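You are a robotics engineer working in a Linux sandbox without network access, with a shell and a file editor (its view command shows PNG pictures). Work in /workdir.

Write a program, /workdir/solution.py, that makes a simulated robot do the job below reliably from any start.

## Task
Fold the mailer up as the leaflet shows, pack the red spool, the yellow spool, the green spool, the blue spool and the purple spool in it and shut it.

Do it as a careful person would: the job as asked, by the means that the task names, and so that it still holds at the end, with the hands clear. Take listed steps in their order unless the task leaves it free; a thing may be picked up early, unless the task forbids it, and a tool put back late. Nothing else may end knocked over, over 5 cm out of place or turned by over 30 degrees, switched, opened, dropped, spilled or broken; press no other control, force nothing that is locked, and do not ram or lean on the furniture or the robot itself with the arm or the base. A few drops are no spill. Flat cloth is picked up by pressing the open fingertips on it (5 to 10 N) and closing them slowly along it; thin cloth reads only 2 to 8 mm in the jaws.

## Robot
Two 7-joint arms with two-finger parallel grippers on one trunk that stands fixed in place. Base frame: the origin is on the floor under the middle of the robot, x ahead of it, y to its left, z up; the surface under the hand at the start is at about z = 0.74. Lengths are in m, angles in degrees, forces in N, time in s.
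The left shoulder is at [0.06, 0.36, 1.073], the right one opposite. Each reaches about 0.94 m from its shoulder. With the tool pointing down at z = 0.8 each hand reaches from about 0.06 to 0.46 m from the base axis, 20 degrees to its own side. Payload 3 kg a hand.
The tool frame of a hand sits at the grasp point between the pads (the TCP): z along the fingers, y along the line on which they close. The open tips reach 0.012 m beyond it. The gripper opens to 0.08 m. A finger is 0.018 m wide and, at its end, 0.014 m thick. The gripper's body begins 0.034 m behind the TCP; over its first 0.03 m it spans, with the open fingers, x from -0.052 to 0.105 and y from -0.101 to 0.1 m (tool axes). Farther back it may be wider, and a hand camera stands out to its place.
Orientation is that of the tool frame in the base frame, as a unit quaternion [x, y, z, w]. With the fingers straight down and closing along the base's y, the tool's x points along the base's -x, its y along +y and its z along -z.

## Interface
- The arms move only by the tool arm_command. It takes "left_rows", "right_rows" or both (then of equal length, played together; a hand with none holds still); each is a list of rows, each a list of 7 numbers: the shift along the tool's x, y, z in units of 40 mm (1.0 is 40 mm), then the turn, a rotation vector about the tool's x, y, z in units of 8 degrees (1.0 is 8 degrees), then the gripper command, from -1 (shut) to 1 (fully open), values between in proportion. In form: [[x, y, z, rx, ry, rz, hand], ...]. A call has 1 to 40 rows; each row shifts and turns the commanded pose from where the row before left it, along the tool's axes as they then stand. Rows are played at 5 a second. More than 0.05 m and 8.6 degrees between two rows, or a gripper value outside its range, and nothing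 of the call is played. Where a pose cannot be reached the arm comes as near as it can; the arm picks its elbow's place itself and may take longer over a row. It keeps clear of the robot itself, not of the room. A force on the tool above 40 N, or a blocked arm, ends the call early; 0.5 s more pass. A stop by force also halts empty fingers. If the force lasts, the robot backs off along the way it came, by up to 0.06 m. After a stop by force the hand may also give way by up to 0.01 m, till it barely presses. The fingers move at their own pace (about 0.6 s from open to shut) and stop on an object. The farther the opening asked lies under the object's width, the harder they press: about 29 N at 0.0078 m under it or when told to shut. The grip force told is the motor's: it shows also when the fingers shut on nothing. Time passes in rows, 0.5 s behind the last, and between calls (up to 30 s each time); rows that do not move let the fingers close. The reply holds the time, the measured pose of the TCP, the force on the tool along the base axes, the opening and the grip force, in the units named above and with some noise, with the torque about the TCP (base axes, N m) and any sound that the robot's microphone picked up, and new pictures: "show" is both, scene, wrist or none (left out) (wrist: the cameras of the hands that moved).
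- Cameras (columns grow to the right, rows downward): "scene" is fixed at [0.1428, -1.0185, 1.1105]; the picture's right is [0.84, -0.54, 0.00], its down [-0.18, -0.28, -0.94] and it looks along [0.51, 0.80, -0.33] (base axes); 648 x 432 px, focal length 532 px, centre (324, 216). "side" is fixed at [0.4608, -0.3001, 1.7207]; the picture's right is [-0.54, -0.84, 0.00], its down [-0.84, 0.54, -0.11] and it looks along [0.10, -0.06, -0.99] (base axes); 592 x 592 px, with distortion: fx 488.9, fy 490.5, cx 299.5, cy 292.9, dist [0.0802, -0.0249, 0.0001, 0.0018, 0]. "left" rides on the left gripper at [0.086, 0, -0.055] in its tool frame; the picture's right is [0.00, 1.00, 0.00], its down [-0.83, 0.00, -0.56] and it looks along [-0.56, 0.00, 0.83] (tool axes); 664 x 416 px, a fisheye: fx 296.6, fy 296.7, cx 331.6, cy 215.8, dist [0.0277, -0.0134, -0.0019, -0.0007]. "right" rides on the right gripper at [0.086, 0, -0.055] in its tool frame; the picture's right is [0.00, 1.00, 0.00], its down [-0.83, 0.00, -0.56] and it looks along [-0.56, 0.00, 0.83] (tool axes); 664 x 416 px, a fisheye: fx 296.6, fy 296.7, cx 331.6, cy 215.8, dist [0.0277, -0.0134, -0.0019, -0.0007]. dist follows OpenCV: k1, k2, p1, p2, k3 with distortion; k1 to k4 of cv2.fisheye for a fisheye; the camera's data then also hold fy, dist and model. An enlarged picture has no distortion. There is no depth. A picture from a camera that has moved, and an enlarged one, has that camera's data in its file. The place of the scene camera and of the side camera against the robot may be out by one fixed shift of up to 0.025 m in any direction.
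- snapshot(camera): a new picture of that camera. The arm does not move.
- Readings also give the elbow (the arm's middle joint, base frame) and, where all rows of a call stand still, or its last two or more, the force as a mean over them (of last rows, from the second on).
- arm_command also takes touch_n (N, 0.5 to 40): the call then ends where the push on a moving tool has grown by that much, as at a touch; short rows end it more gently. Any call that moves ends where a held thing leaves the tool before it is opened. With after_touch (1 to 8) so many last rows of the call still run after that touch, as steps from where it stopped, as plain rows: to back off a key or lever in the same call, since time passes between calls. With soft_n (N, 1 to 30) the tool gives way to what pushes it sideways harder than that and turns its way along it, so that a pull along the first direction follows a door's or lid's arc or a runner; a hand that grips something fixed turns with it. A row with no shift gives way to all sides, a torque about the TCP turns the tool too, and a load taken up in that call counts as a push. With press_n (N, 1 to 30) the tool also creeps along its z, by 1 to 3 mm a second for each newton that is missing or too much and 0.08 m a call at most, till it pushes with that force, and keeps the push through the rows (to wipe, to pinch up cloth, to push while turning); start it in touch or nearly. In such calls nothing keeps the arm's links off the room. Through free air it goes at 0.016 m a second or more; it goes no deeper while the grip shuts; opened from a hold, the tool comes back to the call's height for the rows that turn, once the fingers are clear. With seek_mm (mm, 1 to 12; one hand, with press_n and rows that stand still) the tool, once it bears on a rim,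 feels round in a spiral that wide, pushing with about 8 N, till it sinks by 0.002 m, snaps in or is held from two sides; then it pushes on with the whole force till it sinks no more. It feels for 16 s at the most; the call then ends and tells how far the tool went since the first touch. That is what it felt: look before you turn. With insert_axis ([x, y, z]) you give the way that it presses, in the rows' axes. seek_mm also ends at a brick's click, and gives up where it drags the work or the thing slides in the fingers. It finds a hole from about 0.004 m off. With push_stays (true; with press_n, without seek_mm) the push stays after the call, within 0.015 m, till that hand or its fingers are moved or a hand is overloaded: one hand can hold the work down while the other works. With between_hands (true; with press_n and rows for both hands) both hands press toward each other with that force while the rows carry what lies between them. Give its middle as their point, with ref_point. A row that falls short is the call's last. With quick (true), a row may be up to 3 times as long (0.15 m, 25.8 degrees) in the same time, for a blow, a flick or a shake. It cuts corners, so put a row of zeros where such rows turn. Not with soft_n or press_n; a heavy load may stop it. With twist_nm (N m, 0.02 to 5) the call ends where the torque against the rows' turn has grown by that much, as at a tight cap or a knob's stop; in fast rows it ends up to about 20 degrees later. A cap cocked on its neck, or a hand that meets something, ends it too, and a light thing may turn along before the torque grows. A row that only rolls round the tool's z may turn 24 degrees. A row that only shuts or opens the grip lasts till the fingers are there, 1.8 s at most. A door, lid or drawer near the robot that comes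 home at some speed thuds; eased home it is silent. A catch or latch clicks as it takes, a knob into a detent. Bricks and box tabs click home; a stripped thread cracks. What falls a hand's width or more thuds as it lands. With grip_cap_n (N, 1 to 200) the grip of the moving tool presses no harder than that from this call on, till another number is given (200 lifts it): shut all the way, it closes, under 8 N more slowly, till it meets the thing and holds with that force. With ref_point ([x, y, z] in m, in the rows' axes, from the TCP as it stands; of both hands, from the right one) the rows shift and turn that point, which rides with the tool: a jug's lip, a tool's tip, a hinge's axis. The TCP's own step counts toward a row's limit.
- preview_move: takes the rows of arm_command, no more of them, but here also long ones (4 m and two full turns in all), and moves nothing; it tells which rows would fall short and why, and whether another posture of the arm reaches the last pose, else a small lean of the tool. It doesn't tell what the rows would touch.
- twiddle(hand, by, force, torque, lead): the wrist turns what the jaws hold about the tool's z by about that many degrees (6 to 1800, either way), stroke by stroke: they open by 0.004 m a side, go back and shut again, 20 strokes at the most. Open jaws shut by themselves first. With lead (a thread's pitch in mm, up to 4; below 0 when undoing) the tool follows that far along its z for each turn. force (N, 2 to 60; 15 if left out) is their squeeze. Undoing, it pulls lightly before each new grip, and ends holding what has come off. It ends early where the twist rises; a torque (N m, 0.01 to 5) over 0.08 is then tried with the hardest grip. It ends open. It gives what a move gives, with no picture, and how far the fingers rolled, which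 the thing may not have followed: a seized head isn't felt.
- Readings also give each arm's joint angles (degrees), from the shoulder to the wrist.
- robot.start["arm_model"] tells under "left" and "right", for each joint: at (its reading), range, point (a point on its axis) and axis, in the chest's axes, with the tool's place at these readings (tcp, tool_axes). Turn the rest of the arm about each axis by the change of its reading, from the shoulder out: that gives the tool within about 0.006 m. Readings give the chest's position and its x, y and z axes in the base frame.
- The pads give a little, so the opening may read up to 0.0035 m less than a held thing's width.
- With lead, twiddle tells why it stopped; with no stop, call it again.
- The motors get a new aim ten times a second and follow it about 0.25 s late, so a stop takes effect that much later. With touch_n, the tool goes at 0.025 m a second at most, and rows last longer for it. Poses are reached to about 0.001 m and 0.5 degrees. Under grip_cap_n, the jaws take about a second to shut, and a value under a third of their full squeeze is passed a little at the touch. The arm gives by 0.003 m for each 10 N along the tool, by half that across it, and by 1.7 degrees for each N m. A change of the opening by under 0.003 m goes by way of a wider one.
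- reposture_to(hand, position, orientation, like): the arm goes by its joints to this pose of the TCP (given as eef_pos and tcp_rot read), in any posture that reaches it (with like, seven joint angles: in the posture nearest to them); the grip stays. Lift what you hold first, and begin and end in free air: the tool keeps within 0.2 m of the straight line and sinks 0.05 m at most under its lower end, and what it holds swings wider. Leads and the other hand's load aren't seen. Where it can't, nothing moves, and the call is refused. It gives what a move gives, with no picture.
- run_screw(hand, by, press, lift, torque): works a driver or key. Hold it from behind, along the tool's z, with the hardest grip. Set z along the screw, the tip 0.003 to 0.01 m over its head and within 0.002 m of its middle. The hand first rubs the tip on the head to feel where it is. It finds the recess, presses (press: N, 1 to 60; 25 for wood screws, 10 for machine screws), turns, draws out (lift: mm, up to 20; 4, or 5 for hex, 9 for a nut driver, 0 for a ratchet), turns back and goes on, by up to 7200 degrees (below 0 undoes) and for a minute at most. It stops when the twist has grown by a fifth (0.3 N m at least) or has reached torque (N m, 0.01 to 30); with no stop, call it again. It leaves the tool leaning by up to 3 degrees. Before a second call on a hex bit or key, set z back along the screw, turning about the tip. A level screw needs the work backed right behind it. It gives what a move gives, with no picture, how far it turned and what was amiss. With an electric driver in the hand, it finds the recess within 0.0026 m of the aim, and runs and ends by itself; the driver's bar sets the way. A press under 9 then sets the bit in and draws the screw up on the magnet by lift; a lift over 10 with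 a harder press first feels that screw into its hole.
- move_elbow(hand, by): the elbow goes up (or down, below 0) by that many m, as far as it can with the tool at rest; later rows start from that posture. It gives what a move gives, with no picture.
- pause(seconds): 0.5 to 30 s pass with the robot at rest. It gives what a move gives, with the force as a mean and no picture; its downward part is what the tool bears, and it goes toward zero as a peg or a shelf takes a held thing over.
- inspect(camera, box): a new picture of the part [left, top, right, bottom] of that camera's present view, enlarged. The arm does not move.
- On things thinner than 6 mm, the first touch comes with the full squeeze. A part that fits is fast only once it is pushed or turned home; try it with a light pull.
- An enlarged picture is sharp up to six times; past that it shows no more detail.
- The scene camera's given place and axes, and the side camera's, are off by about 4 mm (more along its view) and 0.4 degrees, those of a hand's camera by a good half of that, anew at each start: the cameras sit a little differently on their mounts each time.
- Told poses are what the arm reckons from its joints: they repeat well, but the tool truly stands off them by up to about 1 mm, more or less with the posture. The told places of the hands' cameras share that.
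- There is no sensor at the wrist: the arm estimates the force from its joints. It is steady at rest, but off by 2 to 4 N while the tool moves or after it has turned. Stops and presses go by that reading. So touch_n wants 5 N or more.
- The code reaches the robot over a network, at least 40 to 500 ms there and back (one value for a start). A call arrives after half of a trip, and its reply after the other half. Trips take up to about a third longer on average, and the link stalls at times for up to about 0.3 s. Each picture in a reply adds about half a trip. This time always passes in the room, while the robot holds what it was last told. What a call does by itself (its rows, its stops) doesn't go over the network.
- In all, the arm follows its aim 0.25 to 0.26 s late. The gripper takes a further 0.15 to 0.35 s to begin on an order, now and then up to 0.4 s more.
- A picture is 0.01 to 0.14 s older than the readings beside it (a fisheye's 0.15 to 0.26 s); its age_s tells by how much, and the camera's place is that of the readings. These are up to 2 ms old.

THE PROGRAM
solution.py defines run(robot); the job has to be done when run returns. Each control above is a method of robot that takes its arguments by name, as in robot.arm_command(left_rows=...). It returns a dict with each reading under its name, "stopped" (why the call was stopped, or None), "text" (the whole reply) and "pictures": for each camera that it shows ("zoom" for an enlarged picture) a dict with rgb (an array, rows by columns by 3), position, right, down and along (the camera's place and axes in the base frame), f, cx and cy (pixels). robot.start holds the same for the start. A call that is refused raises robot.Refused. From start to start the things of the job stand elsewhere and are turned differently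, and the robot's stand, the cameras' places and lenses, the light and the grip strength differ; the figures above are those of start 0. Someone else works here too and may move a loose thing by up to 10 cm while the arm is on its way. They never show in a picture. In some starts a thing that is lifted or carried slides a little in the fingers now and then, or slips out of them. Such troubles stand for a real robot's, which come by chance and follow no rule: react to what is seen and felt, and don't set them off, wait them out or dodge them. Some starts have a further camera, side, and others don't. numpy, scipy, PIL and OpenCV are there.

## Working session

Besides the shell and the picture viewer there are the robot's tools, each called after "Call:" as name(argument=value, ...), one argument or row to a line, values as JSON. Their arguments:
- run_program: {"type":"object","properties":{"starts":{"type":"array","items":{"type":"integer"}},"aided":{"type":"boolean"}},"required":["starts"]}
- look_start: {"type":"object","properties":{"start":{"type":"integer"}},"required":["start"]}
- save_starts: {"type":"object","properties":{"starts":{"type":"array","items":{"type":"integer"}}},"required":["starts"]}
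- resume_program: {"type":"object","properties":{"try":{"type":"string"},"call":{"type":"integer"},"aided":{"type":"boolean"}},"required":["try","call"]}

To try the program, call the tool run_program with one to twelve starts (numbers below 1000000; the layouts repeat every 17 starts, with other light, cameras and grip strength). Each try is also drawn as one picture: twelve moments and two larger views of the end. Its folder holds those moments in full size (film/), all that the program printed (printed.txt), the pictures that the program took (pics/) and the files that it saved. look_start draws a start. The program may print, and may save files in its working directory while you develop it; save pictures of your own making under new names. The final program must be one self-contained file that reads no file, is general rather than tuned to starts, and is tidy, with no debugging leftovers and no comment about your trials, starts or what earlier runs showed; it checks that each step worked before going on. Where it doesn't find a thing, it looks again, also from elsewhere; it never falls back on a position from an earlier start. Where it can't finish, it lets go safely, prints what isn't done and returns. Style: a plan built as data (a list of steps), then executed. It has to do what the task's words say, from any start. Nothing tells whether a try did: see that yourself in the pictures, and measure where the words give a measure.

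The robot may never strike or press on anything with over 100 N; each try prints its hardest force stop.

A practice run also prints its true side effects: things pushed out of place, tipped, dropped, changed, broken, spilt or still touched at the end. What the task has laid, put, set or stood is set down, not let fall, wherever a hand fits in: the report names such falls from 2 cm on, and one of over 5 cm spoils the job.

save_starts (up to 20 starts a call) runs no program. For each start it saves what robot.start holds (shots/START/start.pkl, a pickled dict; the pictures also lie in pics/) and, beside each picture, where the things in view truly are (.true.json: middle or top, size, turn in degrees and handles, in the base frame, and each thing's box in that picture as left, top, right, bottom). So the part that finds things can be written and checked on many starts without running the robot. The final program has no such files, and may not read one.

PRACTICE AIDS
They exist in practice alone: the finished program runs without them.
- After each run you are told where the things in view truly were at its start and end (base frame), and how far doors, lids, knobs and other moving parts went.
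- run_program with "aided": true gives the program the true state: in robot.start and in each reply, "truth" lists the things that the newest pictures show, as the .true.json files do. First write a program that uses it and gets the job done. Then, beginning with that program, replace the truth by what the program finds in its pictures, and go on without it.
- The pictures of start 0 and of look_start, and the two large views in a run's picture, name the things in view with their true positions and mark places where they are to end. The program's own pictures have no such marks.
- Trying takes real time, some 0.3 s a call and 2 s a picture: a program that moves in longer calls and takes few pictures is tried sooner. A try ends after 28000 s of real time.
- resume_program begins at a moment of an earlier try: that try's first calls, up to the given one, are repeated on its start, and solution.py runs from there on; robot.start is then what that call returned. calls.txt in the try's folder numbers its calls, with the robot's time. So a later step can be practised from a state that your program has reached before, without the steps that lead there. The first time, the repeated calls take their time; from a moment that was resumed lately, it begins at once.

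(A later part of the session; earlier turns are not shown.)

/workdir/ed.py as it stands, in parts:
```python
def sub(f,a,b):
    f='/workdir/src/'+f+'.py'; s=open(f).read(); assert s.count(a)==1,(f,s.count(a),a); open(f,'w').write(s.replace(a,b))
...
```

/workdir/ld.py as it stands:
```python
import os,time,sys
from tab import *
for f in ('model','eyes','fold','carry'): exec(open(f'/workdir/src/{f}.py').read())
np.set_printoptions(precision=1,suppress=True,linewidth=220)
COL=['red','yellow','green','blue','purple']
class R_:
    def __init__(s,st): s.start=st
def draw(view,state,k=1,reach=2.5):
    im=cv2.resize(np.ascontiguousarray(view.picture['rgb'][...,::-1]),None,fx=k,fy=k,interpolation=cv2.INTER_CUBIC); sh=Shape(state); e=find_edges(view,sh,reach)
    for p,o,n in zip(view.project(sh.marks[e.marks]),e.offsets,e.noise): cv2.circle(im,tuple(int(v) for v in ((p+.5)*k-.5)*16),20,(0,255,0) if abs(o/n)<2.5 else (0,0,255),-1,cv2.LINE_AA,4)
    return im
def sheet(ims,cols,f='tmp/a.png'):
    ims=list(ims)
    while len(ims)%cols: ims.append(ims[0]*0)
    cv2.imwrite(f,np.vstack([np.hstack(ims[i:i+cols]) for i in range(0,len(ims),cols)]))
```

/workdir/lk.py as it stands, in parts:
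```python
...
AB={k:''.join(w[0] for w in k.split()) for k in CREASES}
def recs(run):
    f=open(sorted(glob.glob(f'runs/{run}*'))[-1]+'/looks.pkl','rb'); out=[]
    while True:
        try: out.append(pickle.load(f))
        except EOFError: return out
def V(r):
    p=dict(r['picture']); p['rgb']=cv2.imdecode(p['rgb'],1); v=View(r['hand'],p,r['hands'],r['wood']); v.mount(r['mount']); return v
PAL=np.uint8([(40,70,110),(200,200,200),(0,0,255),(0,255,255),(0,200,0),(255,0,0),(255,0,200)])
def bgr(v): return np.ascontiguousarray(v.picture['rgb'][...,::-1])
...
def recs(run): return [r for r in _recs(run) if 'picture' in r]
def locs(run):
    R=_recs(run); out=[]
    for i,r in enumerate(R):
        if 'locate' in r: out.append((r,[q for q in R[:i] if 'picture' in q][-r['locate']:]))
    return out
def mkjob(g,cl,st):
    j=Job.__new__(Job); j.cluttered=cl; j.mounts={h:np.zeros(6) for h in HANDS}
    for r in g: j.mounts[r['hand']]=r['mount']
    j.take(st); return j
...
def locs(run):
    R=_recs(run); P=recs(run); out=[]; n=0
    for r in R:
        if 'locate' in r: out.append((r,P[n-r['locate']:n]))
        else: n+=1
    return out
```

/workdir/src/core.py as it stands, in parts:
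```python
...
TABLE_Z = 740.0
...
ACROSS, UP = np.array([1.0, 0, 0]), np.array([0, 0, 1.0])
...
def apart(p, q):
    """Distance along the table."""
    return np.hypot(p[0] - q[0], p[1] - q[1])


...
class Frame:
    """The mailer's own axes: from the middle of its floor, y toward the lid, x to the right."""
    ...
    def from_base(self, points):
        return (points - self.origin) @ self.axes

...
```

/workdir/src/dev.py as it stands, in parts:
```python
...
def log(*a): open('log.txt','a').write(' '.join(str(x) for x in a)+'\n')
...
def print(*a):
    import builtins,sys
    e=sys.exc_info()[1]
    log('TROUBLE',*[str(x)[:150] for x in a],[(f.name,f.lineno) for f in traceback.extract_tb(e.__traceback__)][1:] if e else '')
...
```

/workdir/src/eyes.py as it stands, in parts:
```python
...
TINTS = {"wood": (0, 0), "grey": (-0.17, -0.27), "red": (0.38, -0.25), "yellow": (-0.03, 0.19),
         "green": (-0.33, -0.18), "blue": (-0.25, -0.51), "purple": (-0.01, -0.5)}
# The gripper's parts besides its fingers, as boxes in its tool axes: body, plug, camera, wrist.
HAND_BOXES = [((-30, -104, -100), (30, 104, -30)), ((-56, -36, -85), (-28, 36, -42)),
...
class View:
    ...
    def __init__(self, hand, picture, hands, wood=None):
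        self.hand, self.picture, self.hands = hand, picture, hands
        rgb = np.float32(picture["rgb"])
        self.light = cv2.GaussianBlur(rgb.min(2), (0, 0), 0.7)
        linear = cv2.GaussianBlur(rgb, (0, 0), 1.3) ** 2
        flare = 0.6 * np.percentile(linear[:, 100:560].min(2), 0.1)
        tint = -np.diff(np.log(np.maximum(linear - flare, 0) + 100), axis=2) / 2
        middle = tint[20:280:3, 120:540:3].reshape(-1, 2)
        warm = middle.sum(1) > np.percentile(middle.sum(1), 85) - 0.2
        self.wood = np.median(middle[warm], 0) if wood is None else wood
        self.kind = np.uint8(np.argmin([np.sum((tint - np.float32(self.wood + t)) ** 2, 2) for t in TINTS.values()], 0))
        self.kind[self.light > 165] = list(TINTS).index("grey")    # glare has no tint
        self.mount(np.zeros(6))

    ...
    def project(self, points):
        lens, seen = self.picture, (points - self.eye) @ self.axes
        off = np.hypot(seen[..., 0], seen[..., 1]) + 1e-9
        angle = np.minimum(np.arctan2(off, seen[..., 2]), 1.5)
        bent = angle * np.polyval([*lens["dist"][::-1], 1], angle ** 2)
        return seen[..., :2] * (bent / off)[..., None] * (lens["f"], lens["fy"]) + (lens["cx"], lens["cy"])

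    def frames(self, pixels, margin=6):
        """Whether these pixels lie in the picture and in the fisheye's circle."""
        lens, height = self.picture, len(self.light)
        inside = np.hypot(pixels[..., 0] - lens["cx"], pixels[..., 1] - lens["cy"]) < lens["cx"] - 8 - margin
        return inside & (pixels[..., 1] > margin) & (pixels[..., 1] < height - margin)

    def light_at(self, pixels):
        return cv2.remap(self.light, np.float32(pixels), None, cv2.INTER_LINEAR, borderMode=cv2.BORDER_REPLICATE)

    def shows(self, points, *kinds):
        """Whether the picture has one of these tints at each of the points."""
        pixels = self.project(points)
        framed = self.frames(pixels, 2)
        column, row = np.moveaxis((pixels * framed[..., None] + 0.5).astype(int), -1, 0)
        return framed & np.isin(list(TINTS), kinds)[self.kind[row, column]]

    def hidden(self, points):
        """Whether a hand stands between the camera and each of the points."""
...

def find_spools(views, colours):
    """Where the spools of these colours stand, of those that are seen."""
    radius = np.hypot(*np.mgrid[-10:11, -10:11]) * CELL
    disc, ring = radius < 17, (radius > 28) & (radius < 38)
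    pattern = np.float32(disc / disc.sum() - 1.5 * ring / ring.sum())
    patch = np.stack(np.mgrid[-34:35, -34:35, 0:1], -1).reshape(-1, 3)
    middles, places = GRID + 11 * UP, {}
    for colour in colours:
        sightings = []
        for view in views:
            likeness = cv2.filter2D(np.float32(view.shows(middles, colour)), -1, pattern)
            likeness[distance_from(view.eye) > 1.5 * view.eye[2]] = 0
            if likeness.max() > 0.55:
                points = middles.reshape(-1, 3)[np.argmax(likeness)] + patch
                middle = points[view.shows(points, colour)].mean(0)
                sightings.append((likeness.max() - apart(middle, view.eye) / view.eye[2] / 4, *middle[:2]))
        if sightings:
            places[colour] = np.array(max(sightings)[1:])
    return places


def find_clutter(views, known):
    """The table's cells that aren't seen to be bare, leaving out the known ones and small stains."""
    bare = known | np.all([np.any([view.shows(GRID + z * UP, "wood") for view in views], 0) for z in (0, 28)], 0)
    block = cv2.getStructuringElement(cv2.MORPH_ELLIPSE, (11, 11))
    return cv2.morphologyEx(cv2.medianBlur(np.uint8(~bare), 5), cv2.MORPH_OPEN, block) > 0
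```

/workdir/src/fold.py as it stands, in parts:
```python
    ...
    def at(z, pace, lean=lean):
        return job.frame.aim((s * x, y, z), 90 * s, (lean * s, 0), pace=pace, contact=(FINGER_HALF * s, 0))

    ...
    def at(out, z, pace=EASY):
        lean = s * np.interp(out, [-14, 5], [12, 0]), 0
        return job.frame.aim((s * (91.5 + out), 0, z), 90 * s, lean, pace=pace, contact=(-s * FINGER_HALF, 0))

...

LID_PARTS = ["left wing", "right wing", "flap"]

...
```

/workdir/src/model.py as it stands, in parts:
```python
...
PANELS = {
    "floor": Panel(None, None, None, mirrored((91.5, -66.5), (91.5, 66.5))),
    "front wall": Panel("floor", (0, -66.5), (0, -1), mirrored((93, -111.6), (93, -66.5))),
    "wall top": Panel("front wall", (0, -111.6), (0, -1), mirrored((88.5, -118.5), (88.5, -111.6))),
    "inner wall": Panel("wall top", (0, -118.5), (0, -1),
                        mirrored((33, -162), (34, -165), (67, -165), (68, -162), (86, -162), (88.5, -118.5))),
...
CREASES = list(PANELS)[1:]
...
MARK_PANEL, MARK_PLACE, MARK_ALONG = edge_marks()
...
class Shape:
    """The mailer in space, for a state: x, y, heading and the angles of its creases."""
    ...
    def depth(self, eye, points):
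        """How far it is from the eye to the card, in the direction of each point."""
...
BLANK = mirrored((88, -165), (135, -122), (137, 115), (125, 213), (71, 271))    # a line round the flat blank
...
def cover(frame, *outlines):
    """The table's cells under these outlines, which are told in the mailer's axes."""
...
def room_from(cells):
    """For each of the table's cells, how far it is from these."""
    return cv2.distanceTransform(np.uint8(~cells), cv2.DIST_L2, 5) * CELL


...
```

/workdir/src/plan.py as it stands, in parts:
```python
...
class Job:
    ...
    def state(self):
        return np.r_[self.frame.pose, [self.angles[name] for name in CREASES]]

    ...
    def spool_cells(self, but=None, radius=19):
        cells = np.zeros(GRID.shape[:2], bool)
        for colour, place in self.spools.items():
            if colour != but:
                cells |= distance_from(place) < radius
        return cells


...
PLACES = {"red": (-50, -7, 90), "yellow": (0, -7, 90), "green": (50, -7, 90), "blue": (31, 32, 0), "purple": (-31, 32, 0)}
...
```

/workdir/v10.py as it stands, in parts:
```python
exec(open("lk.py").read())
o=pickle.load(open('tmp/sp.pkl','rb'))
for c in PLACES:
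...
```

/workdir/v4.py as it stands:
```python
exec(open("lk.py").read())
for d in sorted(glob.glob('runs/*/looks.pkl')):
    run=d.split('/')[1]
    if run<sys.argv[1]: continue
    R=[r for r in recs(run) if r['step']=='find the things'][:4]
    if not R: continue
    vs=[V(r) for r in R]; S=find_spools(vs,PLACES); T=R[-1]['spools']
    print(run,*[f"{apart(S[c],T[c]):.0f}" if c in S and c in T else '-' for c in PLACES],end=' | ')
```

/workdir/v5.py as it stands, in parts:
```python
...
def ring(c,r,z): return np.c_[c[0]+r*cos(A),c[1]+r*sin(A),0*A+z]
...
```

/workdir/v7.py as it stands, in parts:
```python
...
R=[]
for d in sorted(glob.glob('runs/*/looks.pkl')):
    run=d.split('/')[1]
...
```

View /workdir/tmp/a.png

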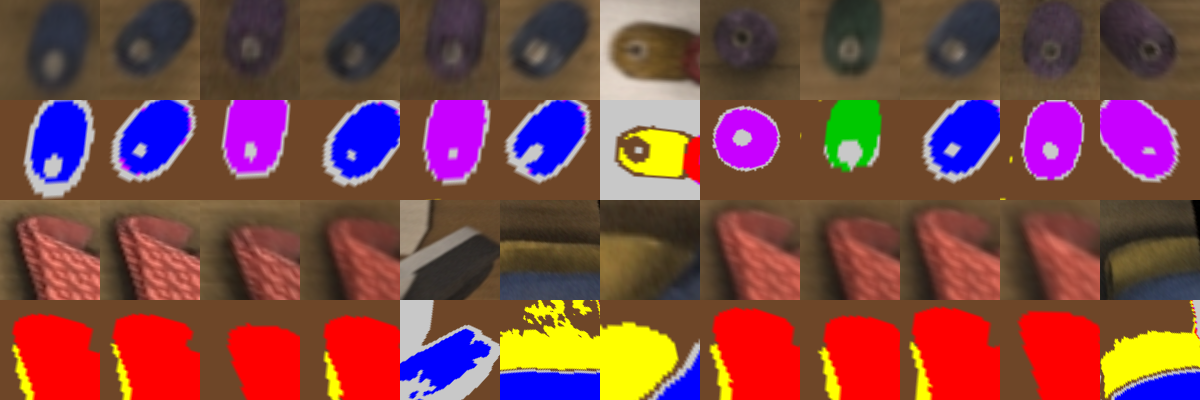

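```bash
cd /workdir && cat ed.py && cat > /tmp/e.py <<'E'
from ed import *
f='src/eyes.py'
between(f,'def find_spools(views, colours):','def find_clutter','''def ring(inner, outer):
    """A filter that takes the mean between these radii."""
    radius = np.hypot(*np.mgrid[-36:37, -36:37])
    between = (inner <= radius) & (radius <= outer)
    return np.float32(between / between.sum())


def find_spools(views):
    """Where the spools stand, of those that are seen: each is a pale, hollow core in a disc of its colour."""
    sightings = []
    for view in views:
        reach = int(1.4 * view.eye[2])
        tops = np.stack(np.mgrid[-reach:reach, -reach:reach, 0:1], -1)[:, :, 0] + (*view.eye[:2], SPOOL_TOP)
        light, kinds = np.log(view.light_at(view.project(tops)) + 8), view.kinds_at(tops)
        core = np.minimum(cv2.filter2D(light, -1, ring(3.5, 6) - ring(9, 15)),
                          cv2.filter2D(light, -1, ring(3.5, 6) - ring(0, 1.5)) + 0.12)
        for colour in PLACES:
            thread = np.float32(kinds == KINDS.index(colour))
            likeness = np.minimum(core, 0.4 + core / 10) + cv2.filter2D(thread, -1, ring(10, 16) - 1.5 * ring(30, 36)) / 2
            top = tops.reshape(-1, 3)[np.argmax(likeness)]
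            if likeness.max() > THRESH:
                sightings.append((likeness.max() - apart(top, view.eye) / view.eye[2] / 5, colour, *top[:2]))
    return {colour: np.array(place) for _, colour, *place in sorted(sightings)}


''')
sub(f,'''    def shows(self, points, *kinds):
        """Whether the picture has one of these tints at each of the points."""
        pixels = self.project(points)
        framed = self.frames(pixels, 2)
        column, row = np.moveaxis((pixels * framed[..., None] + 0.5).astype(int), -1, 0)
        return framed & np.isin(list(TINTS), kinds)[self.kind[row, column]]
''','''    def kinds_at(self, points):
        """The number of the tint that the picture has at each of the points; -1 outside it."""
        pixels = self.project(points)
        framed = self.frames(pixels, 2)
        column, row = np.moveaxis((pixels * framed[..., None] + 0.5).astype(int), -1, 0)
        return np.where(framed, self.kind[row, column], -1)

    def shows(self, points, kind):
        return self.kinds_at(points) == KINDS.index(kind)
''')
sub(f,'self.kind = np.uint8(np.argmin','self.kind = np.int8(np.argmin')
sub(f,'list(TINTS).index("grey")','KINDS.index("grey")')
sub(f,"# The gripper's parts besides","KINDS = list(TINTS)\nSPOOL_TOP = 23\nTHRESH=0.3\n# The gripper's parts besides")
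E
PYTHONPATH=. python3 /tmp/e.py; sed -i 's/find_spools(\(.*\), PLACES)/find_spools(\1)/' src/*.py v4.py v7.py; grep -n find_spools src/*.py
cat > v9.py <<'E'
exec(open("lk.py").read())
src=open('src/eyes.py').read(); i=src.index('def find_spools'); j=src.index('def find_clutter')
exec(src[i:j].replace("colour, *top[:2]))","colour, *top[:2],likeness.max()))"))
R=[]
for d in sorted(glob.glob('runs/*/looks.pkl')):
    run=d.split('/')[1]
    if run[:3] in sys.argv[1].split(','): R+=[(run,r) for r in recs(run) if r['step'].startswith(('find','bring','pack')) and r['truth'] is not None and r['hands'][r['hand']][6]>40]
out=[]; t0=time.time()
for run,r in R:
    v=V(r); sh_=Shape(r['truth']); S=find_spools([v])
    for c in PLACES:
        p=r['spools'].get(c)
        if p is None: continue
        p=p-TABLE_Z*UP
        if p[2]>20: continue
        rg=p+np.array([[0,0,11],[18,0,11],[-18,0,11],[0,18,11],[0,-18,11]])
        vis=apart(p,v.eye)<1.3*v.eye[2] and v.frames(v.project(rg)).all() and not v.hidden(rg).any() and (sh_.depth(v.eye,rg)>np.linalg.norm(rg-v.eye,axis=1)).all()
        s=S.get(c,np.r_[p[:2],0]); err=apart(s,p)
        for true in (0,1):
            if (true and not vis) or (not true and err<30): continue
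            q=np.r_[s[:2],23] if err<30 or not true else p+[0,0,11]
            g=np.stack(np.mgrid[-32:32:.64,-32:32:.64,0:1],-1)[:,:,0]+q
            im=np.vstack([cv2.remap(k,np.float32(v.project(g)),None,cv2.INTER_LINEAR) for k in (bgr(v),PAL[v.kind])])
            out.append(dict(run=run,call=r['call'],c=c,true=true,score=s[2]*(err<30 or not true),err=err,h=v.eye[2],slant=apart(q,v.eye)/v.eye[2],im=im))
print(len(R),time.time()-t0)
pickle.dump(out,open('tmp/sp.pkl','wb')); o=out
for c in PLACES:
    T=[x for x in o if x['c']==c and x['true']]; F=[x for x in o if x['c']==c and not x['true']]
    print(c,len(T),np.sort([x['score'] for x in T])[:8].round(2).tolist(),'err',np.percentile([x['err'] for x in T if x['err']<30],[50,90,100]),'false',np.sort([x['score'] for x in F])[::-1][:6].round(2).tolist())
T=sorted([x for x in o if x['true']],key=lambda x:x['score'])[:12]
F=sorted([x for x in o if not x['true']],key=lambda x:-x['score'])[:12]
sheet([x['im'] for x in T+F],12)
E
python3 v9.py 041,050,055
```

```text
def sub(f,a,b):
    f='/workdir/src/'+f+'.py'; s=open(f).read(); assert s.count(a)==1,(f,s.count(a),a); open(f,'w').write(s.replace(a,b))
def between(f,a,z,b):
    """replace from a up to (not including) z"""
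    f='/workdir/src/'+f+'.py'; s=open(f).read(); assert s.count(a)==1,(f,s.count(a),a); i=s.index(a); j=s.index(z,i+1) if z else len(s); open(f,'w').write(s[:i]+b+s[j:])
src/carry.py:83:    job.spools.update(find_spools(views))
src/eyes.py:209:def find_spools(views, colours):
src/plan.py:73:        seen = {colour: place for colour, place in find_spools([view]).items()
src/plan.py:96:        if len(find_spools(views)) < len(PLACES):
src/plan.py:113:    job.spools = find_spools(views)
src/plan.py:171:    job.spools.update(find_spools(views))Traceback (most recent call last):
  File "/tmp/e.py", line 3, in <module>
    between(f,'def find_spools(views, colours):','def find_clutter','''def ring(inner, outer):
    ~~~~~~~^^^^^^^^^^^^^^^^^^^^^^^^^^^^^^^^^^^^^^^^^^^^^^^^^^^^^^^^^^^^^^^^^^^^^^^^^^^^^^^^^^^
        """A filter that takes the mean between these radii."""
        ^^^^^^^^^^^^^^^^^^^^^^^^^^^^^^^^^^^^^^^^^^^^^^^^^^^^^^^
    ...<22 lines>...
    
    
    ''')
    ^^^^
  File "/workdir/ed.py", line 5, in between
    f='/workdir/src/'+f+'.py'; s=open(f).read(); assert s.count(a)==1,(f,s.count(a),a); i=s.index(a); j=s.index(z,i+1) if z else len(s); open(f,'w').write(s[:i]+b+s[j:])
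                                 ~~~~^^^
FileNotFoundError: [Errno 2] No such file or directory: '/workdir/src/src/eyes.py.py'
Traceback (most recent call last):
  File "/workdir/v9.py", line 10, in <module>
    v=V(r); sh_=Shape(r['truth']); S=find_spools([v])
                                     ~~~~~~~~~~~^^^^^
TypeError: find_spools() missing 1 required positional argument: 'colours'
```

```bash
cd /workdir && sed -i "s#f='src/eyes.py'#f='eyes'#" /tmp/e.py && PYTHONPATH=. python3 /tmp/e.py && python3 v9.py 041,050,055
```

```text
414 104.08429145812988
red 107 [0.6, 0.66, 0.69, 0.71, 0.73, 0.77, 0.82, 0.85] err [ 1.6  4.2 13.5] false [0.48, 0.47, 0.47, 0.47, 0.47, 0.47]
yellow 153 [0.0, 0.0, 0.49, 0.49, 0.54, 0.55, 0.56, 0.56] err [1.6 3.4 7.1] false [0.56, 0.55, 0.55, 0.54, 0.53, 0.53]
green 112 [0.46, 0.52, 0.61, 0.63, 0.63, 0.76, 0.77, 0.8] err [ 2.4  4.5 10.4] false [0.49, 0.48, 0.47, 0.47, 0.47, 0.47]
blue 178 [0.49, 0.51, 0.52, 0.52, 0.54, 0.54, 0.54, 0.54] err [ 2.8  5.4 11.8] false [0.53, 0.48, 0.47, 0.47, 0.47, 0.47]
purple 183 [0.48, 0.5, 0.52, 0.54, 0.55, 0.56, 0.59, 0.61] err [ 2.4  5.  12.4] false [0.48, 0.48, 0.48, 0.47, 0.47, 0.47]
```

View /workdir/tmp/a.png

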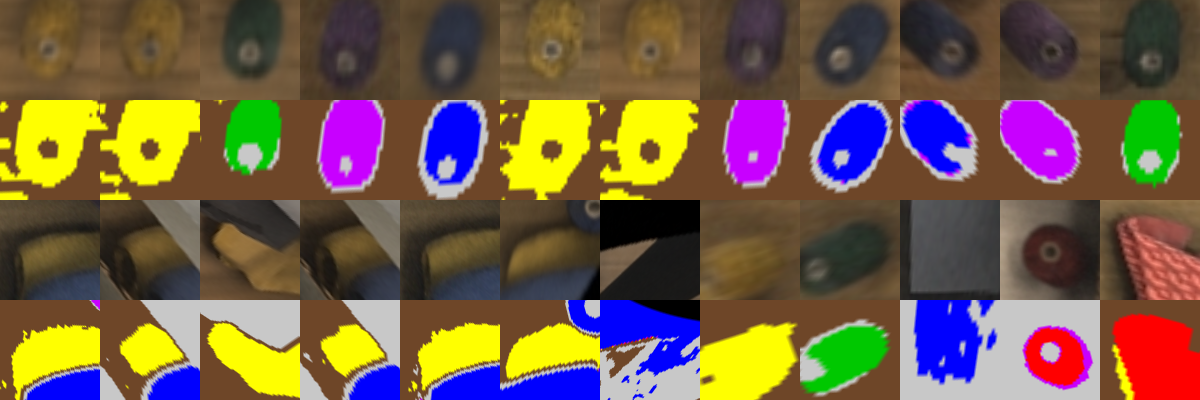

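```bash
cd /workdir && cat > /tmp/e.py <<'E'
from ed import *
sub('eyes','''            likeness = np.minimum(core, 0.4 + core / 10) + cv2.filter2D(thread, -1, ring(10, 16) - 1.5 * ring(30, 36)) / 2
''','''            likeness = core + cv2.filter2D(thread, -1, (ring(10, 16) - ring(30, 36)) / 2 - ring(0, 4) / 4)
''')
sub('eyes','THRESH=0.3','THRESH=0.15')
E
PYTHONPATH=. python3 /tmp/e.py && python3 v9.py 041,050,055
```

```text
414 107.70221543312073
red 107 [0.62, 0.68, 0.72, 0.73, 0.74, 0.8, 0.82, 0.86] err [1.6 4.2 5.3] false [0.72, 0.71, 0.7, 0.69, 0.69, 0.69]
yellow 153 [0.46, 0.52, 0.57, 0.58, 0.58, 0.59, 0.59, 0.6] err [1.7 3.3 7.1] false [0.76, 0.71, 0.7, 0.69, 0.69, 0.68]
green 112 [0.49, 0.52, 0.64, 0.67, 0.67, 0.77, 0.8, 0.8] err [2.2 4.2 7.1] false [0.76, 0.71, 0.7, 0.69, 0.69, 0.68]
blue 178 [0.32, 0.33, 0.41, 0.44, 0.5, 0.5, 0.52, 0.55] err [2.7 4.7 9.1] false [0.72, 0.71, 0.71, 0.69, 0.69, 0.69]
purple 183 [0.0, 0.0, 0.0, 0.44, 0.49, 0.52, 0.56, 0.61] err [2.4 4.4 9.5] false [0.76, 0.74, 0.74, 0.72, 0.71, 0.71]
```

```bash
cd /workdir && cat > /tmp/e.py <<'E'
from ed import *
sub('eyes','''            thread = np.float32(kinds == KINDS.index(colour))
            likeness = core + cv2.filter2D(thread, -1, (ring(10, 16) - ring(30, 36)) / 2 - ring(0, 4) / 4)
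''','''            disc = cv2.filter2D(np.float32(kinds == KINDS.index(colour)), -1, ring(10, 16) - ring(30, 36) - ring(0, 4) / 2)
            likeness = (core + 0.1) * np.maximum(disc, 0)
''')
sub('eyes','THRESH=0.15','THRESH=0.02')
E
PYTHONPATH=. python3 /tmp/e.py && python3 v9.py 041,050,055
```

```text
414 108.42918992042542
red 107 [0.24, 0.31, 0.33, 0.35, 0.35, 0.41, 0.42, 0.46] err [1.6 4.2 5.3] false [0.07, 0.07, 0.07, 0.06, 0.06, 0.06]
yellow 153 [0.16, 0.19, 0.22, 0.22, 0.23, 0.23, 0.23, 0.24] err [1.6 3.3 7.1] false [0.09, 0.09, 0.09, 0.08, 0.08, 0.08]
green 112 [0.16, 0.18, 0.27, 0.29, 0.29, 0.38, 0.4, 0.41] err [2.2 4.2 7.1] false [0.09, 0.08, 0.06, 0.05, 0.05, 0.05]
blue 178 [0.07, 0.09, 0.12, 0.14, 0.17, 0.18, 0.18, 0.21] err [2.7 4.6 9.1] false [0.13, 0.11, 0.11, 0.1, 0.1, 0.09]
purple 183 [0.11, 0.14, 0.15, 0.16, 0.16, 0.17, 0.19, 0.24] err [2.4 4.7 9.5] false [0.05, 0.05, 0.05, 0.04, 0.04, 0.04]
```

```bash
cd /workdir && cat > /tmp/e.py <<'E'
from ed import *
sub('eyes','THRESH=0.02\n','')
sub('eyes','> THRESH','> 0.145')
E
PYTHONPATH=. python3 /tmp/e.py; python3 v4.py 041; cat > v11.py <<'E'
exec(open("lk.py").read())
for run in ('055_start103','055_start104','055_start107'):
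    print(run)
    for l,g in locs(run):
        if l['step'].startswith('pack') and len(g)==2:
            S=find_spools([V(r) for r in g]); T=g[-1]['spools']; fr=Frame(*g[-1]['truth'][:3])
            print(l['call'],*[f"{c[0]}{'*' if abs(fr.from_base(T[c])[:2]).max()<90 else ''}"+(f"{apart(S[c],T[c]):.0f}" if c in S else '-') for c in PLACES],end=' | ')
    print()
ims=[]
for run in sorted(glob.glob('runs/055*'))+sorted(glob.glob('runs/050*')):
    R=[r for r in recs(run[5:]) if r['step']=='find the things'][:4]; vs=[V(r) for r in R]; j=mkjob(R,None,R[-1]['truth']); j.spools=find_spools(vs)
    cl=find_clutter(vs,(room_from(cover(j.frame, BLANK)) < 6) | j.spool_cells(radius=30))
    ims.append(np.uint8(np.dstack([cl*200,cover(j.frame,BLANK)*150,j.spool_cells()*255]))[::-1,::-1])
sheet(ims,5)
E
python3 v11.py
```

```text
055_start103
170 r2 y- g- b4 p2 | 182 r*1 y- g- b4 p2 | 186 r*0 y- g- b3 p2 | 198 r*1 y*1 g- b4 p2 | 202 r*1 y*1 g- b3 p2 | 214 r*1 y*2 g*2 b3 p3 | 218 r*1 y*2 g*2 b4 p2 | 230 r*1 y*2 g*2 b*1 p2 | 234 r*2 y*1 g*3 b*2 p3 | 246 r*3 y*2 g*3 b*3 p*1 | 
055_start104
205 r- y- g3 b3 p3 | 217 r*1 y- g3 b3 p3 | 221 r*1 y- g2 b2 p2 | 235 r*0 y*3 g3 b3 p3 | 239 r*1 y*3 g3 b3 p3 | 251 r*1 y*3 g*2 b2 p2 | 265 r*1 y*1 g*2 b3 p3 | 269 r*2 y*1 g*2 b3 p3 | 281 r*1 y*2 g*2 b*2 p2 | 285 r*1 y*1 g*2 b*2 p3 | 297 r*1 y*3 g*2 b*2 p*1 | 
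055_start107
159 r2 y2 g- b3 p2 | 171 r*2 y2 g- b3 p1 | 175 r*1 y2 g- b3 p2 | 187 r*3 y*2 g- b4 p2 | 191 r*3 y*1 g- b4 p2 | 203 r*2 y*2 g*1 b4 p2 | 207 r*2 y*2 g*1 b4 p1 | 219 r*1 y*1 g*1 b*1 p2 | 223 r*2 y*1 g*1 b*1 p2 | 235 r*1 y*1 g*1 b*1 p*1 | Traceback (most recent call last):
  File "/workdir/v4.py", line 7, in <module>
    vs=[V(r) for r in R]; S=find_spools(vs,PLACES); T=R[-1]['spools']
                            ~~~~~~~~~~~^^^^^^^^^^^
TypeError: find_spools() takes 1 positional argument but 2 were given
```

```bash
cd /workdir && sed -i 's/vs,PLACES)/vs)/' v4.py && python3 v4.py 041
```

```text
041_start17 2 2 3 1 0 | 041_start19 2 2 4 6 3 | 041_start20 1 1 1 0 2 | 041_start21 3 1 4 6 5 | 041_start26 5 3 3 5 5 | 041_start31 5 6 6 4 3 | 044_start20 1 1 1 0 2 | 044_start26 5 4 3 5 5 | 044_start31 6 6 6 3 3 | 046_start20 1 1 1 0 1 | 046_start26 5 4 3 4 4 | 046_start31 6 6 6 3 2 | 047_start20 1 1 1 2 1 | 047_start26 5 4 3 6 5 | 047_start31 6 6 6 4 3 | 050_start20 1 1 0 1 2 | 050_start28 3 1 1 3 2 | 050_start29 3 5 5 5 3 | 050_start31 5 6 7 4 3 | 055_start100 4 3 4 3 3 | 055_start101 2 3 3 3 4 | 055_start103 3 5 4 4 4 | 055_start104 1 1 4 3 1 | 055_start106 4 3 4 2 2 | 055_start107 4 4 3 4 4 | 
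```

View /workdir/tmp/a.png

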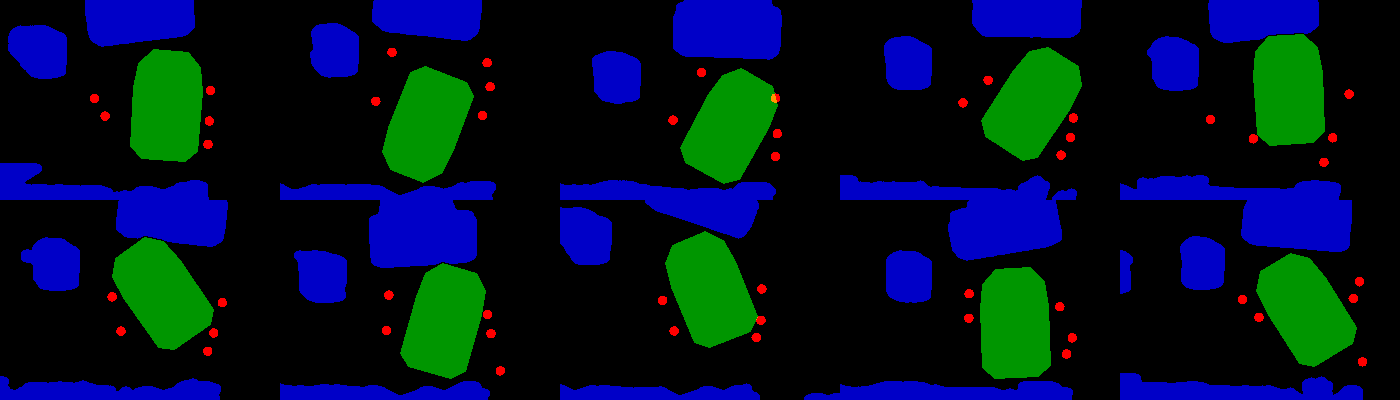

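```bash
cd /workdir && cat > v12.py <<'E'
exec(open("lk.py").read())
def trace(view, state, name):
    panel=PANELS[name]
    own=(MARK_PANEL == list(PANELS).index(name)) & (MARK_PLACE[:, 2] == 0)
    far=abs(MARK_PLACE[:, 1 if name=='flap' else 0])
    edge = MARK_PLACE[own & (far > far[own].max()-(10 if 'ear' in name or 'wing' in name else 1))]
    comb = edge + np.arange(-6, 10)[:, None, None] * UP
    trial, angles, darkness = state.copy(), range(0, 131, 2), []
    for trial[3 + CREASES.index(name)] in angles:
        light = view.light_at(view.project(Shape(trial).at(name, comb)))
        darkness.append((np.minimum(light[:-8], light[8:]) - light[4:-4]).mean(1).max())
    return angles[np.argmax(darkness)],round(max(darkness))
ims=[]
for d in sorted(glob.glob('runs/055*')):
    run=d[5:]; print(run); L=locs(run)
    for k,(l,g) in enumerate(L):
        last=k+1==len(L) or L[k+1][0]['step']!=l['step']
        if 'side up' in l['step'] and len(g)==1: names=[(g[0]['hand']+' side',0)]
        elif len(g)==2 and ('wings' in l['step'] or 'raise' in l['step']): names=[('left wing',0),('right wing',1),('flap',0),('flap',1)]
        else: continue
        t=g[-1]['truth']; st=L[k+1][0]['prior'] if k+1<len(L) else t
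        print('  ',l['call'],*[f"{AB[n]} {t[3+CREASES.index(n)]:.0f}:{trace(V(g[i]),st,n)}" for n,i in names],end='')
        if 'wings' in l['step']: ims+=[draw(V(r),st) for r in g]
    print()
sheet(ims[:4],2)
E
python3 v12.py
```

```text
055_start100
   57 rs 0:(36, 18)   64 rs 80:(78, 4)   80 rs 80:(38, 3)   84 rs 82:(84, 3)   91 ls 0:(40, 21)   98 ls 80:(74, 15)   176 lw 0:(54, 10) rw -1:(52, 11) f 1:(78, 1) f 1:(80, 2)   194 lw 58:(30, 0) rw 104:(100, 5) f 51:(88, 4) f 51:(60, 6)
055_start101

055_start103
   57 rs 0:(36, 15)   64 rs 80:(82, 8)   71 ls 0:(40, 23)   78 ls 80:(42, 16)   148 lw 0:(54, 13) rw -0:(54, 15) f 0:(98, 7) f 0:(72, 2)   166 lw 54:(50, 1) rw 102:(102, 9) f 49:(58, 23) f 49:(90, 7)
055_start104
   94 rs 0:(0, 23)   101 rs 79:(76, 12)   108 ls 0:(36, 26)   115 ls 79:(40, 14)   183 lw 0:(52, 12) rw -0:(56, 15) f 1:(80, 3) f 1:(120, 2)   201 lw 62:(42, 1) rw 104:(94, 18) f 51:(58, 24) f 51:(84, 6)
055_start106
   56 rs 0:(36, 29)   63 rs 81:(80, 14)   79 rs 81:(82, 8)   83 rs 82:(82, 14)   90 ls 0:(42, 25)   97 ls 80:(74, 17)
055_start107
   48 rs 0:(42, 21)   55 rs 80:(78, 5)   62 ls 0:(42, 24)   69 ls 80:(78, 16)   137 lw 0:(52, 12) rw -0:(56, 14) f 1:(80, 3) f 1:(72, 2)   155 lw 57:(48, 1) rw 103:(102, 7) f 51:(54, 37) f 51:(90, 9)
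```

View /workdir/tmp/a.png

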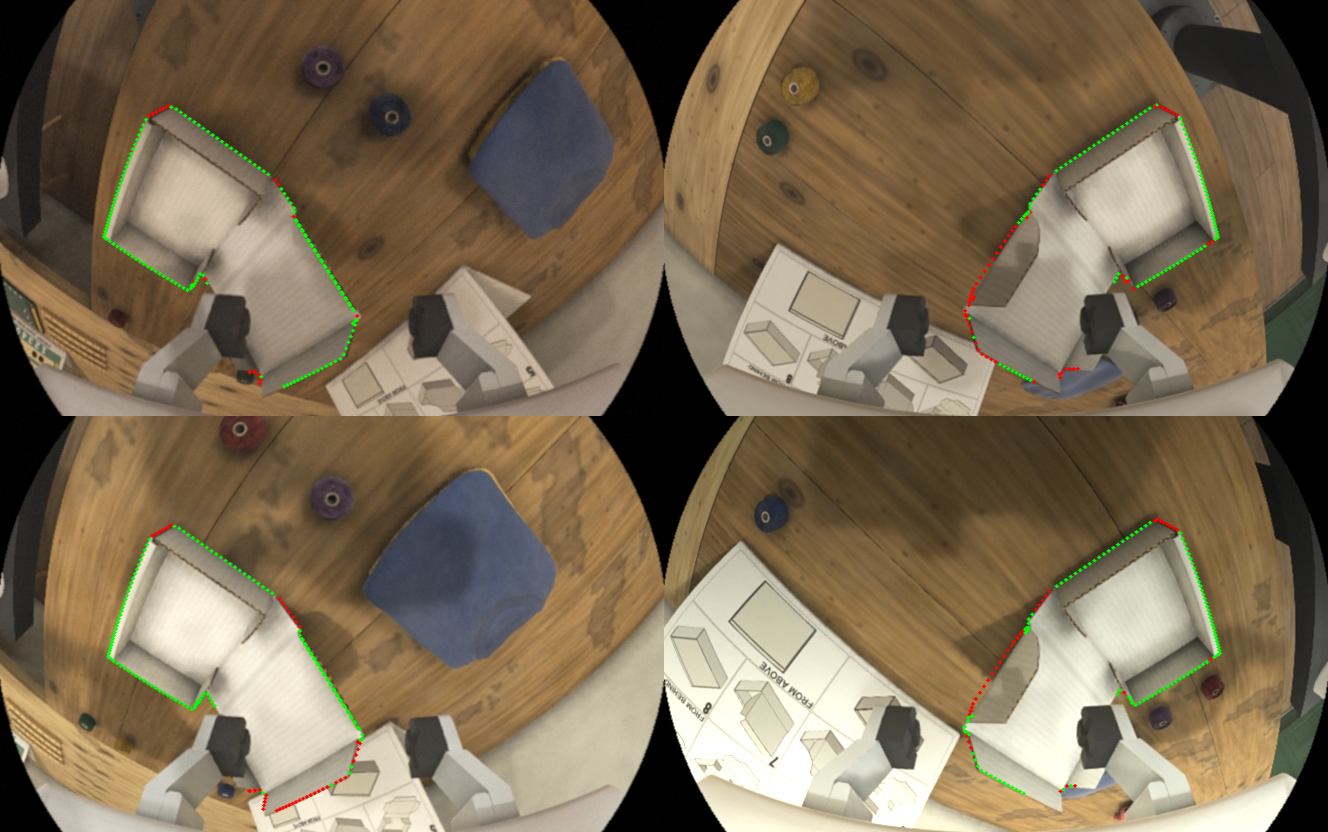

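```bash
cd /workdir && cat t2.py; for r in 050_start28 050_start31 055_start103; do ./lg $r | sed -n '/## fold the wings/,/## pack the red/p' | cut -c1-170; done | head -70
```

```text
exec(open("ld.py").read())
exec(open('src/plan.py').read())
ims=[]
class FA:
    def __init__(s): s.aim={h:aim((0,0,0)) for h in HANDS}
    def travel(s,*a): pass
    go=travel
    def feel_table(s,a): return {h:0 for h in a}
    def twist(s): return 0
    def move(s,p):
        for h in p:
            cv2.polylines(im,[np.int32([cell_of(a)[::-1] for a in p[h]])],False,(0,0,0) if h=='left' else (255,0,0),2)
        out.append({70:'S',0:'F',76:'E'}[p[h][0][6]]*len(p)+f"{len(p[h])}")
def pick(job,hand,colour,yaw): job.col=colour; out.append(f"{hand[0]}:{colour}@{grip_yaw(job,hand,colour,yaw)}")
def put(job,hand,goal,h): out.append(f"{goal[0]:.0f},{goal[1]:.0f}"); cv2.arrowedLine(im,cell_of(job.spools[job.col])[::-1],cell_of(goal)[::-1],(200,0,200),2)
for n in range(17):
    s=pickle.load(open(f'shots/{n}/start.pkl','rb')); T=truth(n); m=T['mailer']; job=Job(R_(s)); job.frame=Frame(m['centre'][0]*1e3,m['centre'][1]*1e3,m['yaw']+90)
    V=[View(h,s['pictures'][h],dict(job.arms.aim)) for h in HANDS]; job.spools=find_spools(V,COL); job.cluttered=find_clutter(V,(room_from(cover(job.frame, BLANK)) < 6) | job.spool_cells(radius=30))
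    im=np.full((*GRID.shape[:2],3),220,'u1'); im[job.cluttered]=(0,0,200); im[cover(job.frame,BLANK)]=(150,220,150); im[job.spool_cells()]=(0,150,255)
    job.arms=FA(); job.look=lambda *a:None; job.look_at_spools=lambda h:COL; out=[]; t=time.time()
    try: bring_blank(job)
    except Trouble as e: out.append(str(e))
    c=cover(job.spot,BLANK); im[c]=im[c]*.7
    print(n,job.spot.pose,*out,round(time.time()-t,1)); ims.append(np.ascontiguousarray(im[::-1,::-1])); cv2.putText(ims[-1],str(n),(5,20),0,.6,(0,0,0),2)
sheet(ims,6)
## fold the wings and the flap in 158 289
 .159 294s 483,-177,0 bw43 l8 t0 | [-113 151 95] F[-8 -2 1] o3 j45 | [113 151 94] F[-1 -2 0] o3 j-17
 .160 300s 483,-176,0 bw42 l9 rw111 t0 | [-113 151 95] F[-10 -2 -0] o3 j45 | [78 132 111] F[1 -3 1] o3 j-50
 .161 302s 483,-176,0 bw42 l9 rw111 t0 | [-113 151 95] F[-10 -2 -0] o3 j45 | [78 132 111] F[2 -2 2] o3 j-49
 .162 311s 483,-174,0 bw42 l9 rw117 t0 | [-112 152 95] F[-13 -1 -0] o3 j45 | [81 143 100] F[4 -3 -1] o34 j-15
 .163 313s 483,-174,-1 bw42 l9 rw172 t0 | [-115 150 95] F[-12 -1 0] o3 j45 | [73 150 96] F[4 -2 1] o4 j-15
 .164 318s 483,-175,0 bw42 l10 lw113 rw172 t0 | [-77 132 111] F[-3 3 -1] o3 j10 | [74 149 96] F[2 -3 -0] o4 j-15
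 .165 321s 483,-175,0 bw42 l10 lw113 rw172 t0 | [-77 132 110] F[-3 3 -1] o3 j10 | [74 149 96] F[2 -3 -0] o4 j-15
 .166 330s 485,-172,-2 bw42 l9 lw122 rw172 t1 | [-78 139 102] F[-11 -2 2] o34 j48 | [72 150 96] F[3 -3 1] o4 j-15
 .167 331s 484,-166,-5 bw39 l15 lw122 rw172 t5 | [-73 142 97] F[-9 -6 5] o34 j47 | [70 155 96] F[1 -1 0] o4 j-15
 .168 341s 482,-169,-1 bw42 l9 lw172 rw104 t1 | [-66 149 96] F[-8 -3 1] o5 j47 | [52 195 149] F[-2 3 -0] o3 j12
 .169 342s 482,-169,-1 bw42 l9 lw172 rw104 t1 | [-66 149 96] F[-7 -3 1] o5 j47 | [53 195 149] F[-3 4 0] o2 j12
 .170 346s 484,-175,1 bw40 l12 f103 lw172 rw104 t1 | [-66 148 95] F[-7 -4 1] o5 j47 | [53 153 140] F[-4 2 -0] o3 j139
 .171 348s 484,-172,0 bw41 l10 f56 lw172 rw104 t1 | [-66 148 97] F[-8 -5 1] o5 j47 | [54 169 154] F[-2 3 1] o3 j56
 .172 351s 480,-176,1 bw42 l9 f55 lw102 rw104 t1 | [-139 149 102] F[-8 -3 -0] o34 j48 | [53 172 153] F[-2 1 -1] o2 j54
 .173 354s 480,-176,1 bw41 l8 f51 lw102 rw104 t0 | [-139 149 101] F[-8 -3 -0] o34 j48 | [53 158 200] F[-0 1 -1] o24 j54
 .174 358s 480,-176,1 bw41 l8 f51 lw102 rw104 t0 | [-168 77 216] F[-3 -5 1] o60 j-2 | [173 71 215] F[-1 -1 0] o60 j0
 look176 l r 0.84 err [1.3 0.1 -0.4] 481,-176,1 wt85 iw94 bw41 l9 f54 ls93 lbe94 lw102 rw102
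## pack the red spool 176 358
## fold the wings and the flap in 175 375
 .176 382s 484,-242,-7 bw43 l8 rbe94 t0 | [-113 149 95] F[2 -1 -3] o3 j23 | [113 150 95] F[2 -1 -0] o3 j-20
 .177 387s 483,-242,-7 bw43 l8 rbe94 rw110 t0 | [-113 150 95] F[3 0 -4] o3 j23 | [78 131 111] F[-2 0 -1] o3 j-54
 .178 390s 483,-242,-7 bw43 l8 rbe94 rw111 t0 | [-113 150 95] F[2 -0 -5] o3 j23 | [77 131 111] F[-3 1 -1] o3 j-54
 .179 399s 484,-241,-7 bw42 l9 rbe94 rw118 t0 | [-114 150 95] F[-3 0 -2] o3 j23 | [79 142 102] F[5 -0 -1] o34 j-18
 .180 401s 484,-242,-7 bw43 l8 rbe94 rw172 t0 | [-114 150 95] F[-3 -0 -3] o3 j23 | [72 148 97] F[4 -1 -1] o5 j-19
 .181 407s 483,-242,-7 bw42 l9 lw112 rbe94 rw172 t1 | [-77 131 111] F[-5 2 -1] o3 j1 | [71 149 97] F[5 -1 -2] o5 j-19
 .182 409s 483,-242,-7 bw42 l9 lw112 rbe94 rw172 t1 | [-77 132 111] F[-3 1 -2] o3 j1 | [71 149 97] F[4 -0 -1] o5 j-19
 .183 419s 486,-243,-10 bw40 l10 lw98 rbe94 rw172 t2 | [-93 139 102] F[-14 -1 -2] o33 j24 | [69 151 97] F[15 1 -2] o5 j-19
 .184 421s 486,-245,-8 bw42 l8 lw172 rbe94 rw172 t1 | [-85 149 97] F[-14 -1 -4] o3 j24 | [73 148 97] F[16 -0 -2] o5 j-19
 .185 430s 483,-258,-7 bw43 l8 lw172 rbe94 rw104 t1 | [-87 147 97] F[-1 -1 -2] o3 j24 | [33 191 149] F[-4 -1 2] o3 j11
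 .186 432s 483,-258,-7 bw43 l8 lw172 rbe94 rw104 t1 | [-87 147 97] F[-2 -1 -2] o3 j24 | [33 191 149] F[-4 -1 3] o3 j11
 .187 436s 483,-257,-7 bw44 l9 f103 lw172 rbe94 rw104 t1 | [-86 147 97] F[1 -2 -4] o3 j24 | [35 152 140] F[-1 -1 4] o3 j138
 .188 438s 484,-256,-7 bw44 l8 f54 lw172 rbe94 rw104 t0 | [-85 147 97] F[-2 -1 -3] o3 j24 | [35 167 154] F[-2 -3 2] o3 j60
 .189 441s 484,-257,-7 bw45 l7 f54 lw104 rbe94 rw104 t0 | [-157 140 102] F[0 -1 -3] o33 j25 | [34 167 154] F[-3 -2 2] o3 j60
 .190 444s 484,-257,-7 bw45 l7 f52 lw104 rw104 t0 | [-157 140 101] F[1 0 -4] o33 j25 | [33 153 201] F[-4 -3 1] o25 j58
 .191 449s 484,-257,-7 bw44 l7 f52 lw104 rbe94 rw104 t0 | [-185 67 216] F[1 -2 -3] o60 j-9 | [156 68 215] F[3 1 -3] o60 j1
 look193 l r 0.84 err [0.7 0.9 -0 ] 485,-256,-7 wt87 iw93 bw44 l8 f56 ls93 lbe94 lw102 rbe97 rw102
## pack the red spool 193 449
## fold the wings and the flap in 148 292
 .149 298s 484,-178,0 bw44 l8 t0 | [-112 148 96] F[1 1 -0] o3 j48 | [113 148 97] F[1 0 -6] o2 j-17
 .150 303s 483,-178,0 bw44 l8 rw111 t0 | [-112 149 96] F[6 1 -0] o3 j50 | [77 129 112] F[-1 1 3] o2 j-51
 .151 305s 484,-178,0 bw44 l8 rw111 t0 | [-112 148 96] F[6 2 -0] o3 j50 | [77 128 112] F[-1 -0 2] o2 j-51
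 .152 314s 484,-177,0 bw43 l9 rw117 t0 | [-113 149 96] F[0 0 -2] o3 j50 | [79 144 99] F[5 -1 -4] o43 j-16
 .153 317s 484,-176,0 bw44 l9 rw172 t1 | [-112 149 96] F[0 1 -1] o3 j50 | [74 146 97] F[4 -3 -5] o4 j-16
 .154 322s 483,-177,0 bw43 l9 lw112 rw172 t1 | [-78 130 111] F[-5 4 2] o3 j13 | [73 146 97] F[5 -2 -6] o4 j-16
 .155 324s 483,-177,0 bw43 l10 lw112 rw172 t1 | [-78 130 111] F[-4 4 3] o3 j13 | [73 146 97] F[5 -2 -6] o4 j-16
 .156 334s 485,-173,-2 bw42 l10 lw122 rw172 t1 | [-78 140 98] F[-3 -1 -1] o42 j51 | [72 147 98] F[4 1 -5] o4 j-16
 .157 335s 484,-167,-5 bw38 l16 lw106 rw172 t4 | [-72 140 98] F[2 -2 1] o37 j51 | [69 153 97] F[1 2 -5] o4 j-15
 .158 345s 485,-167,-5 bw38 l14 f3 lw106 rw104 t3 | [-72 139 99] F[-0 -1 2] o37 j51 | [44 194 150] F[1 -5 4] o4 j12
 .159 346s 485,-167,-5 bw38 l14 f3 lw106 rw104 t3 | [-72 139 99] F[-0 -2 2] o37 j51 | [44 194 150] F[1 -5 4] o4 j12
 .160 350s 488,-164,-5 bw38 l23 f97 lw106 rw103 t5 | [-67 135 97] F[2 -1 1] o37 j50 | [50 152 141] F[-2 -3 2] o3 j139
 .161 352s 487,-166,-5 bw37 l19 f55 lw107 rw102 t4 | [-70 136 98] F[2 1 3] o37 j51 | [46 169 155] F[-3 -6 5] o3 j58
 .162 355s 477,-179,-1 bw40 l9 f58 lw54 rw102 t3 | [-145 148 98] F[4 1 -1] o42 j51 | [45 174 155] F[-0 -7 5] o3 j57
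 .163 358s 477,-178,-1 bw39 l8 f49 lw54 rw102 t0 | [-144 148 98] F[4 1 -0] o42 j51 | [46 159 201] F[1 -6 3] o24 j55
 .164 362s 477,-178,-1 bw39 l8 f49 lw54 rw102 t0 | [-171 73 215] F[1 2 1] o60 j-1 | [169 79 215] F[3 3 -2] o60 j0
 look166 lr 0.72 err [0.9 0.4 0.2] 478,-178,-1 bw40 l7 f55 ls93 lw101 rbe95 rw51
## pack the red spool 166 362
```

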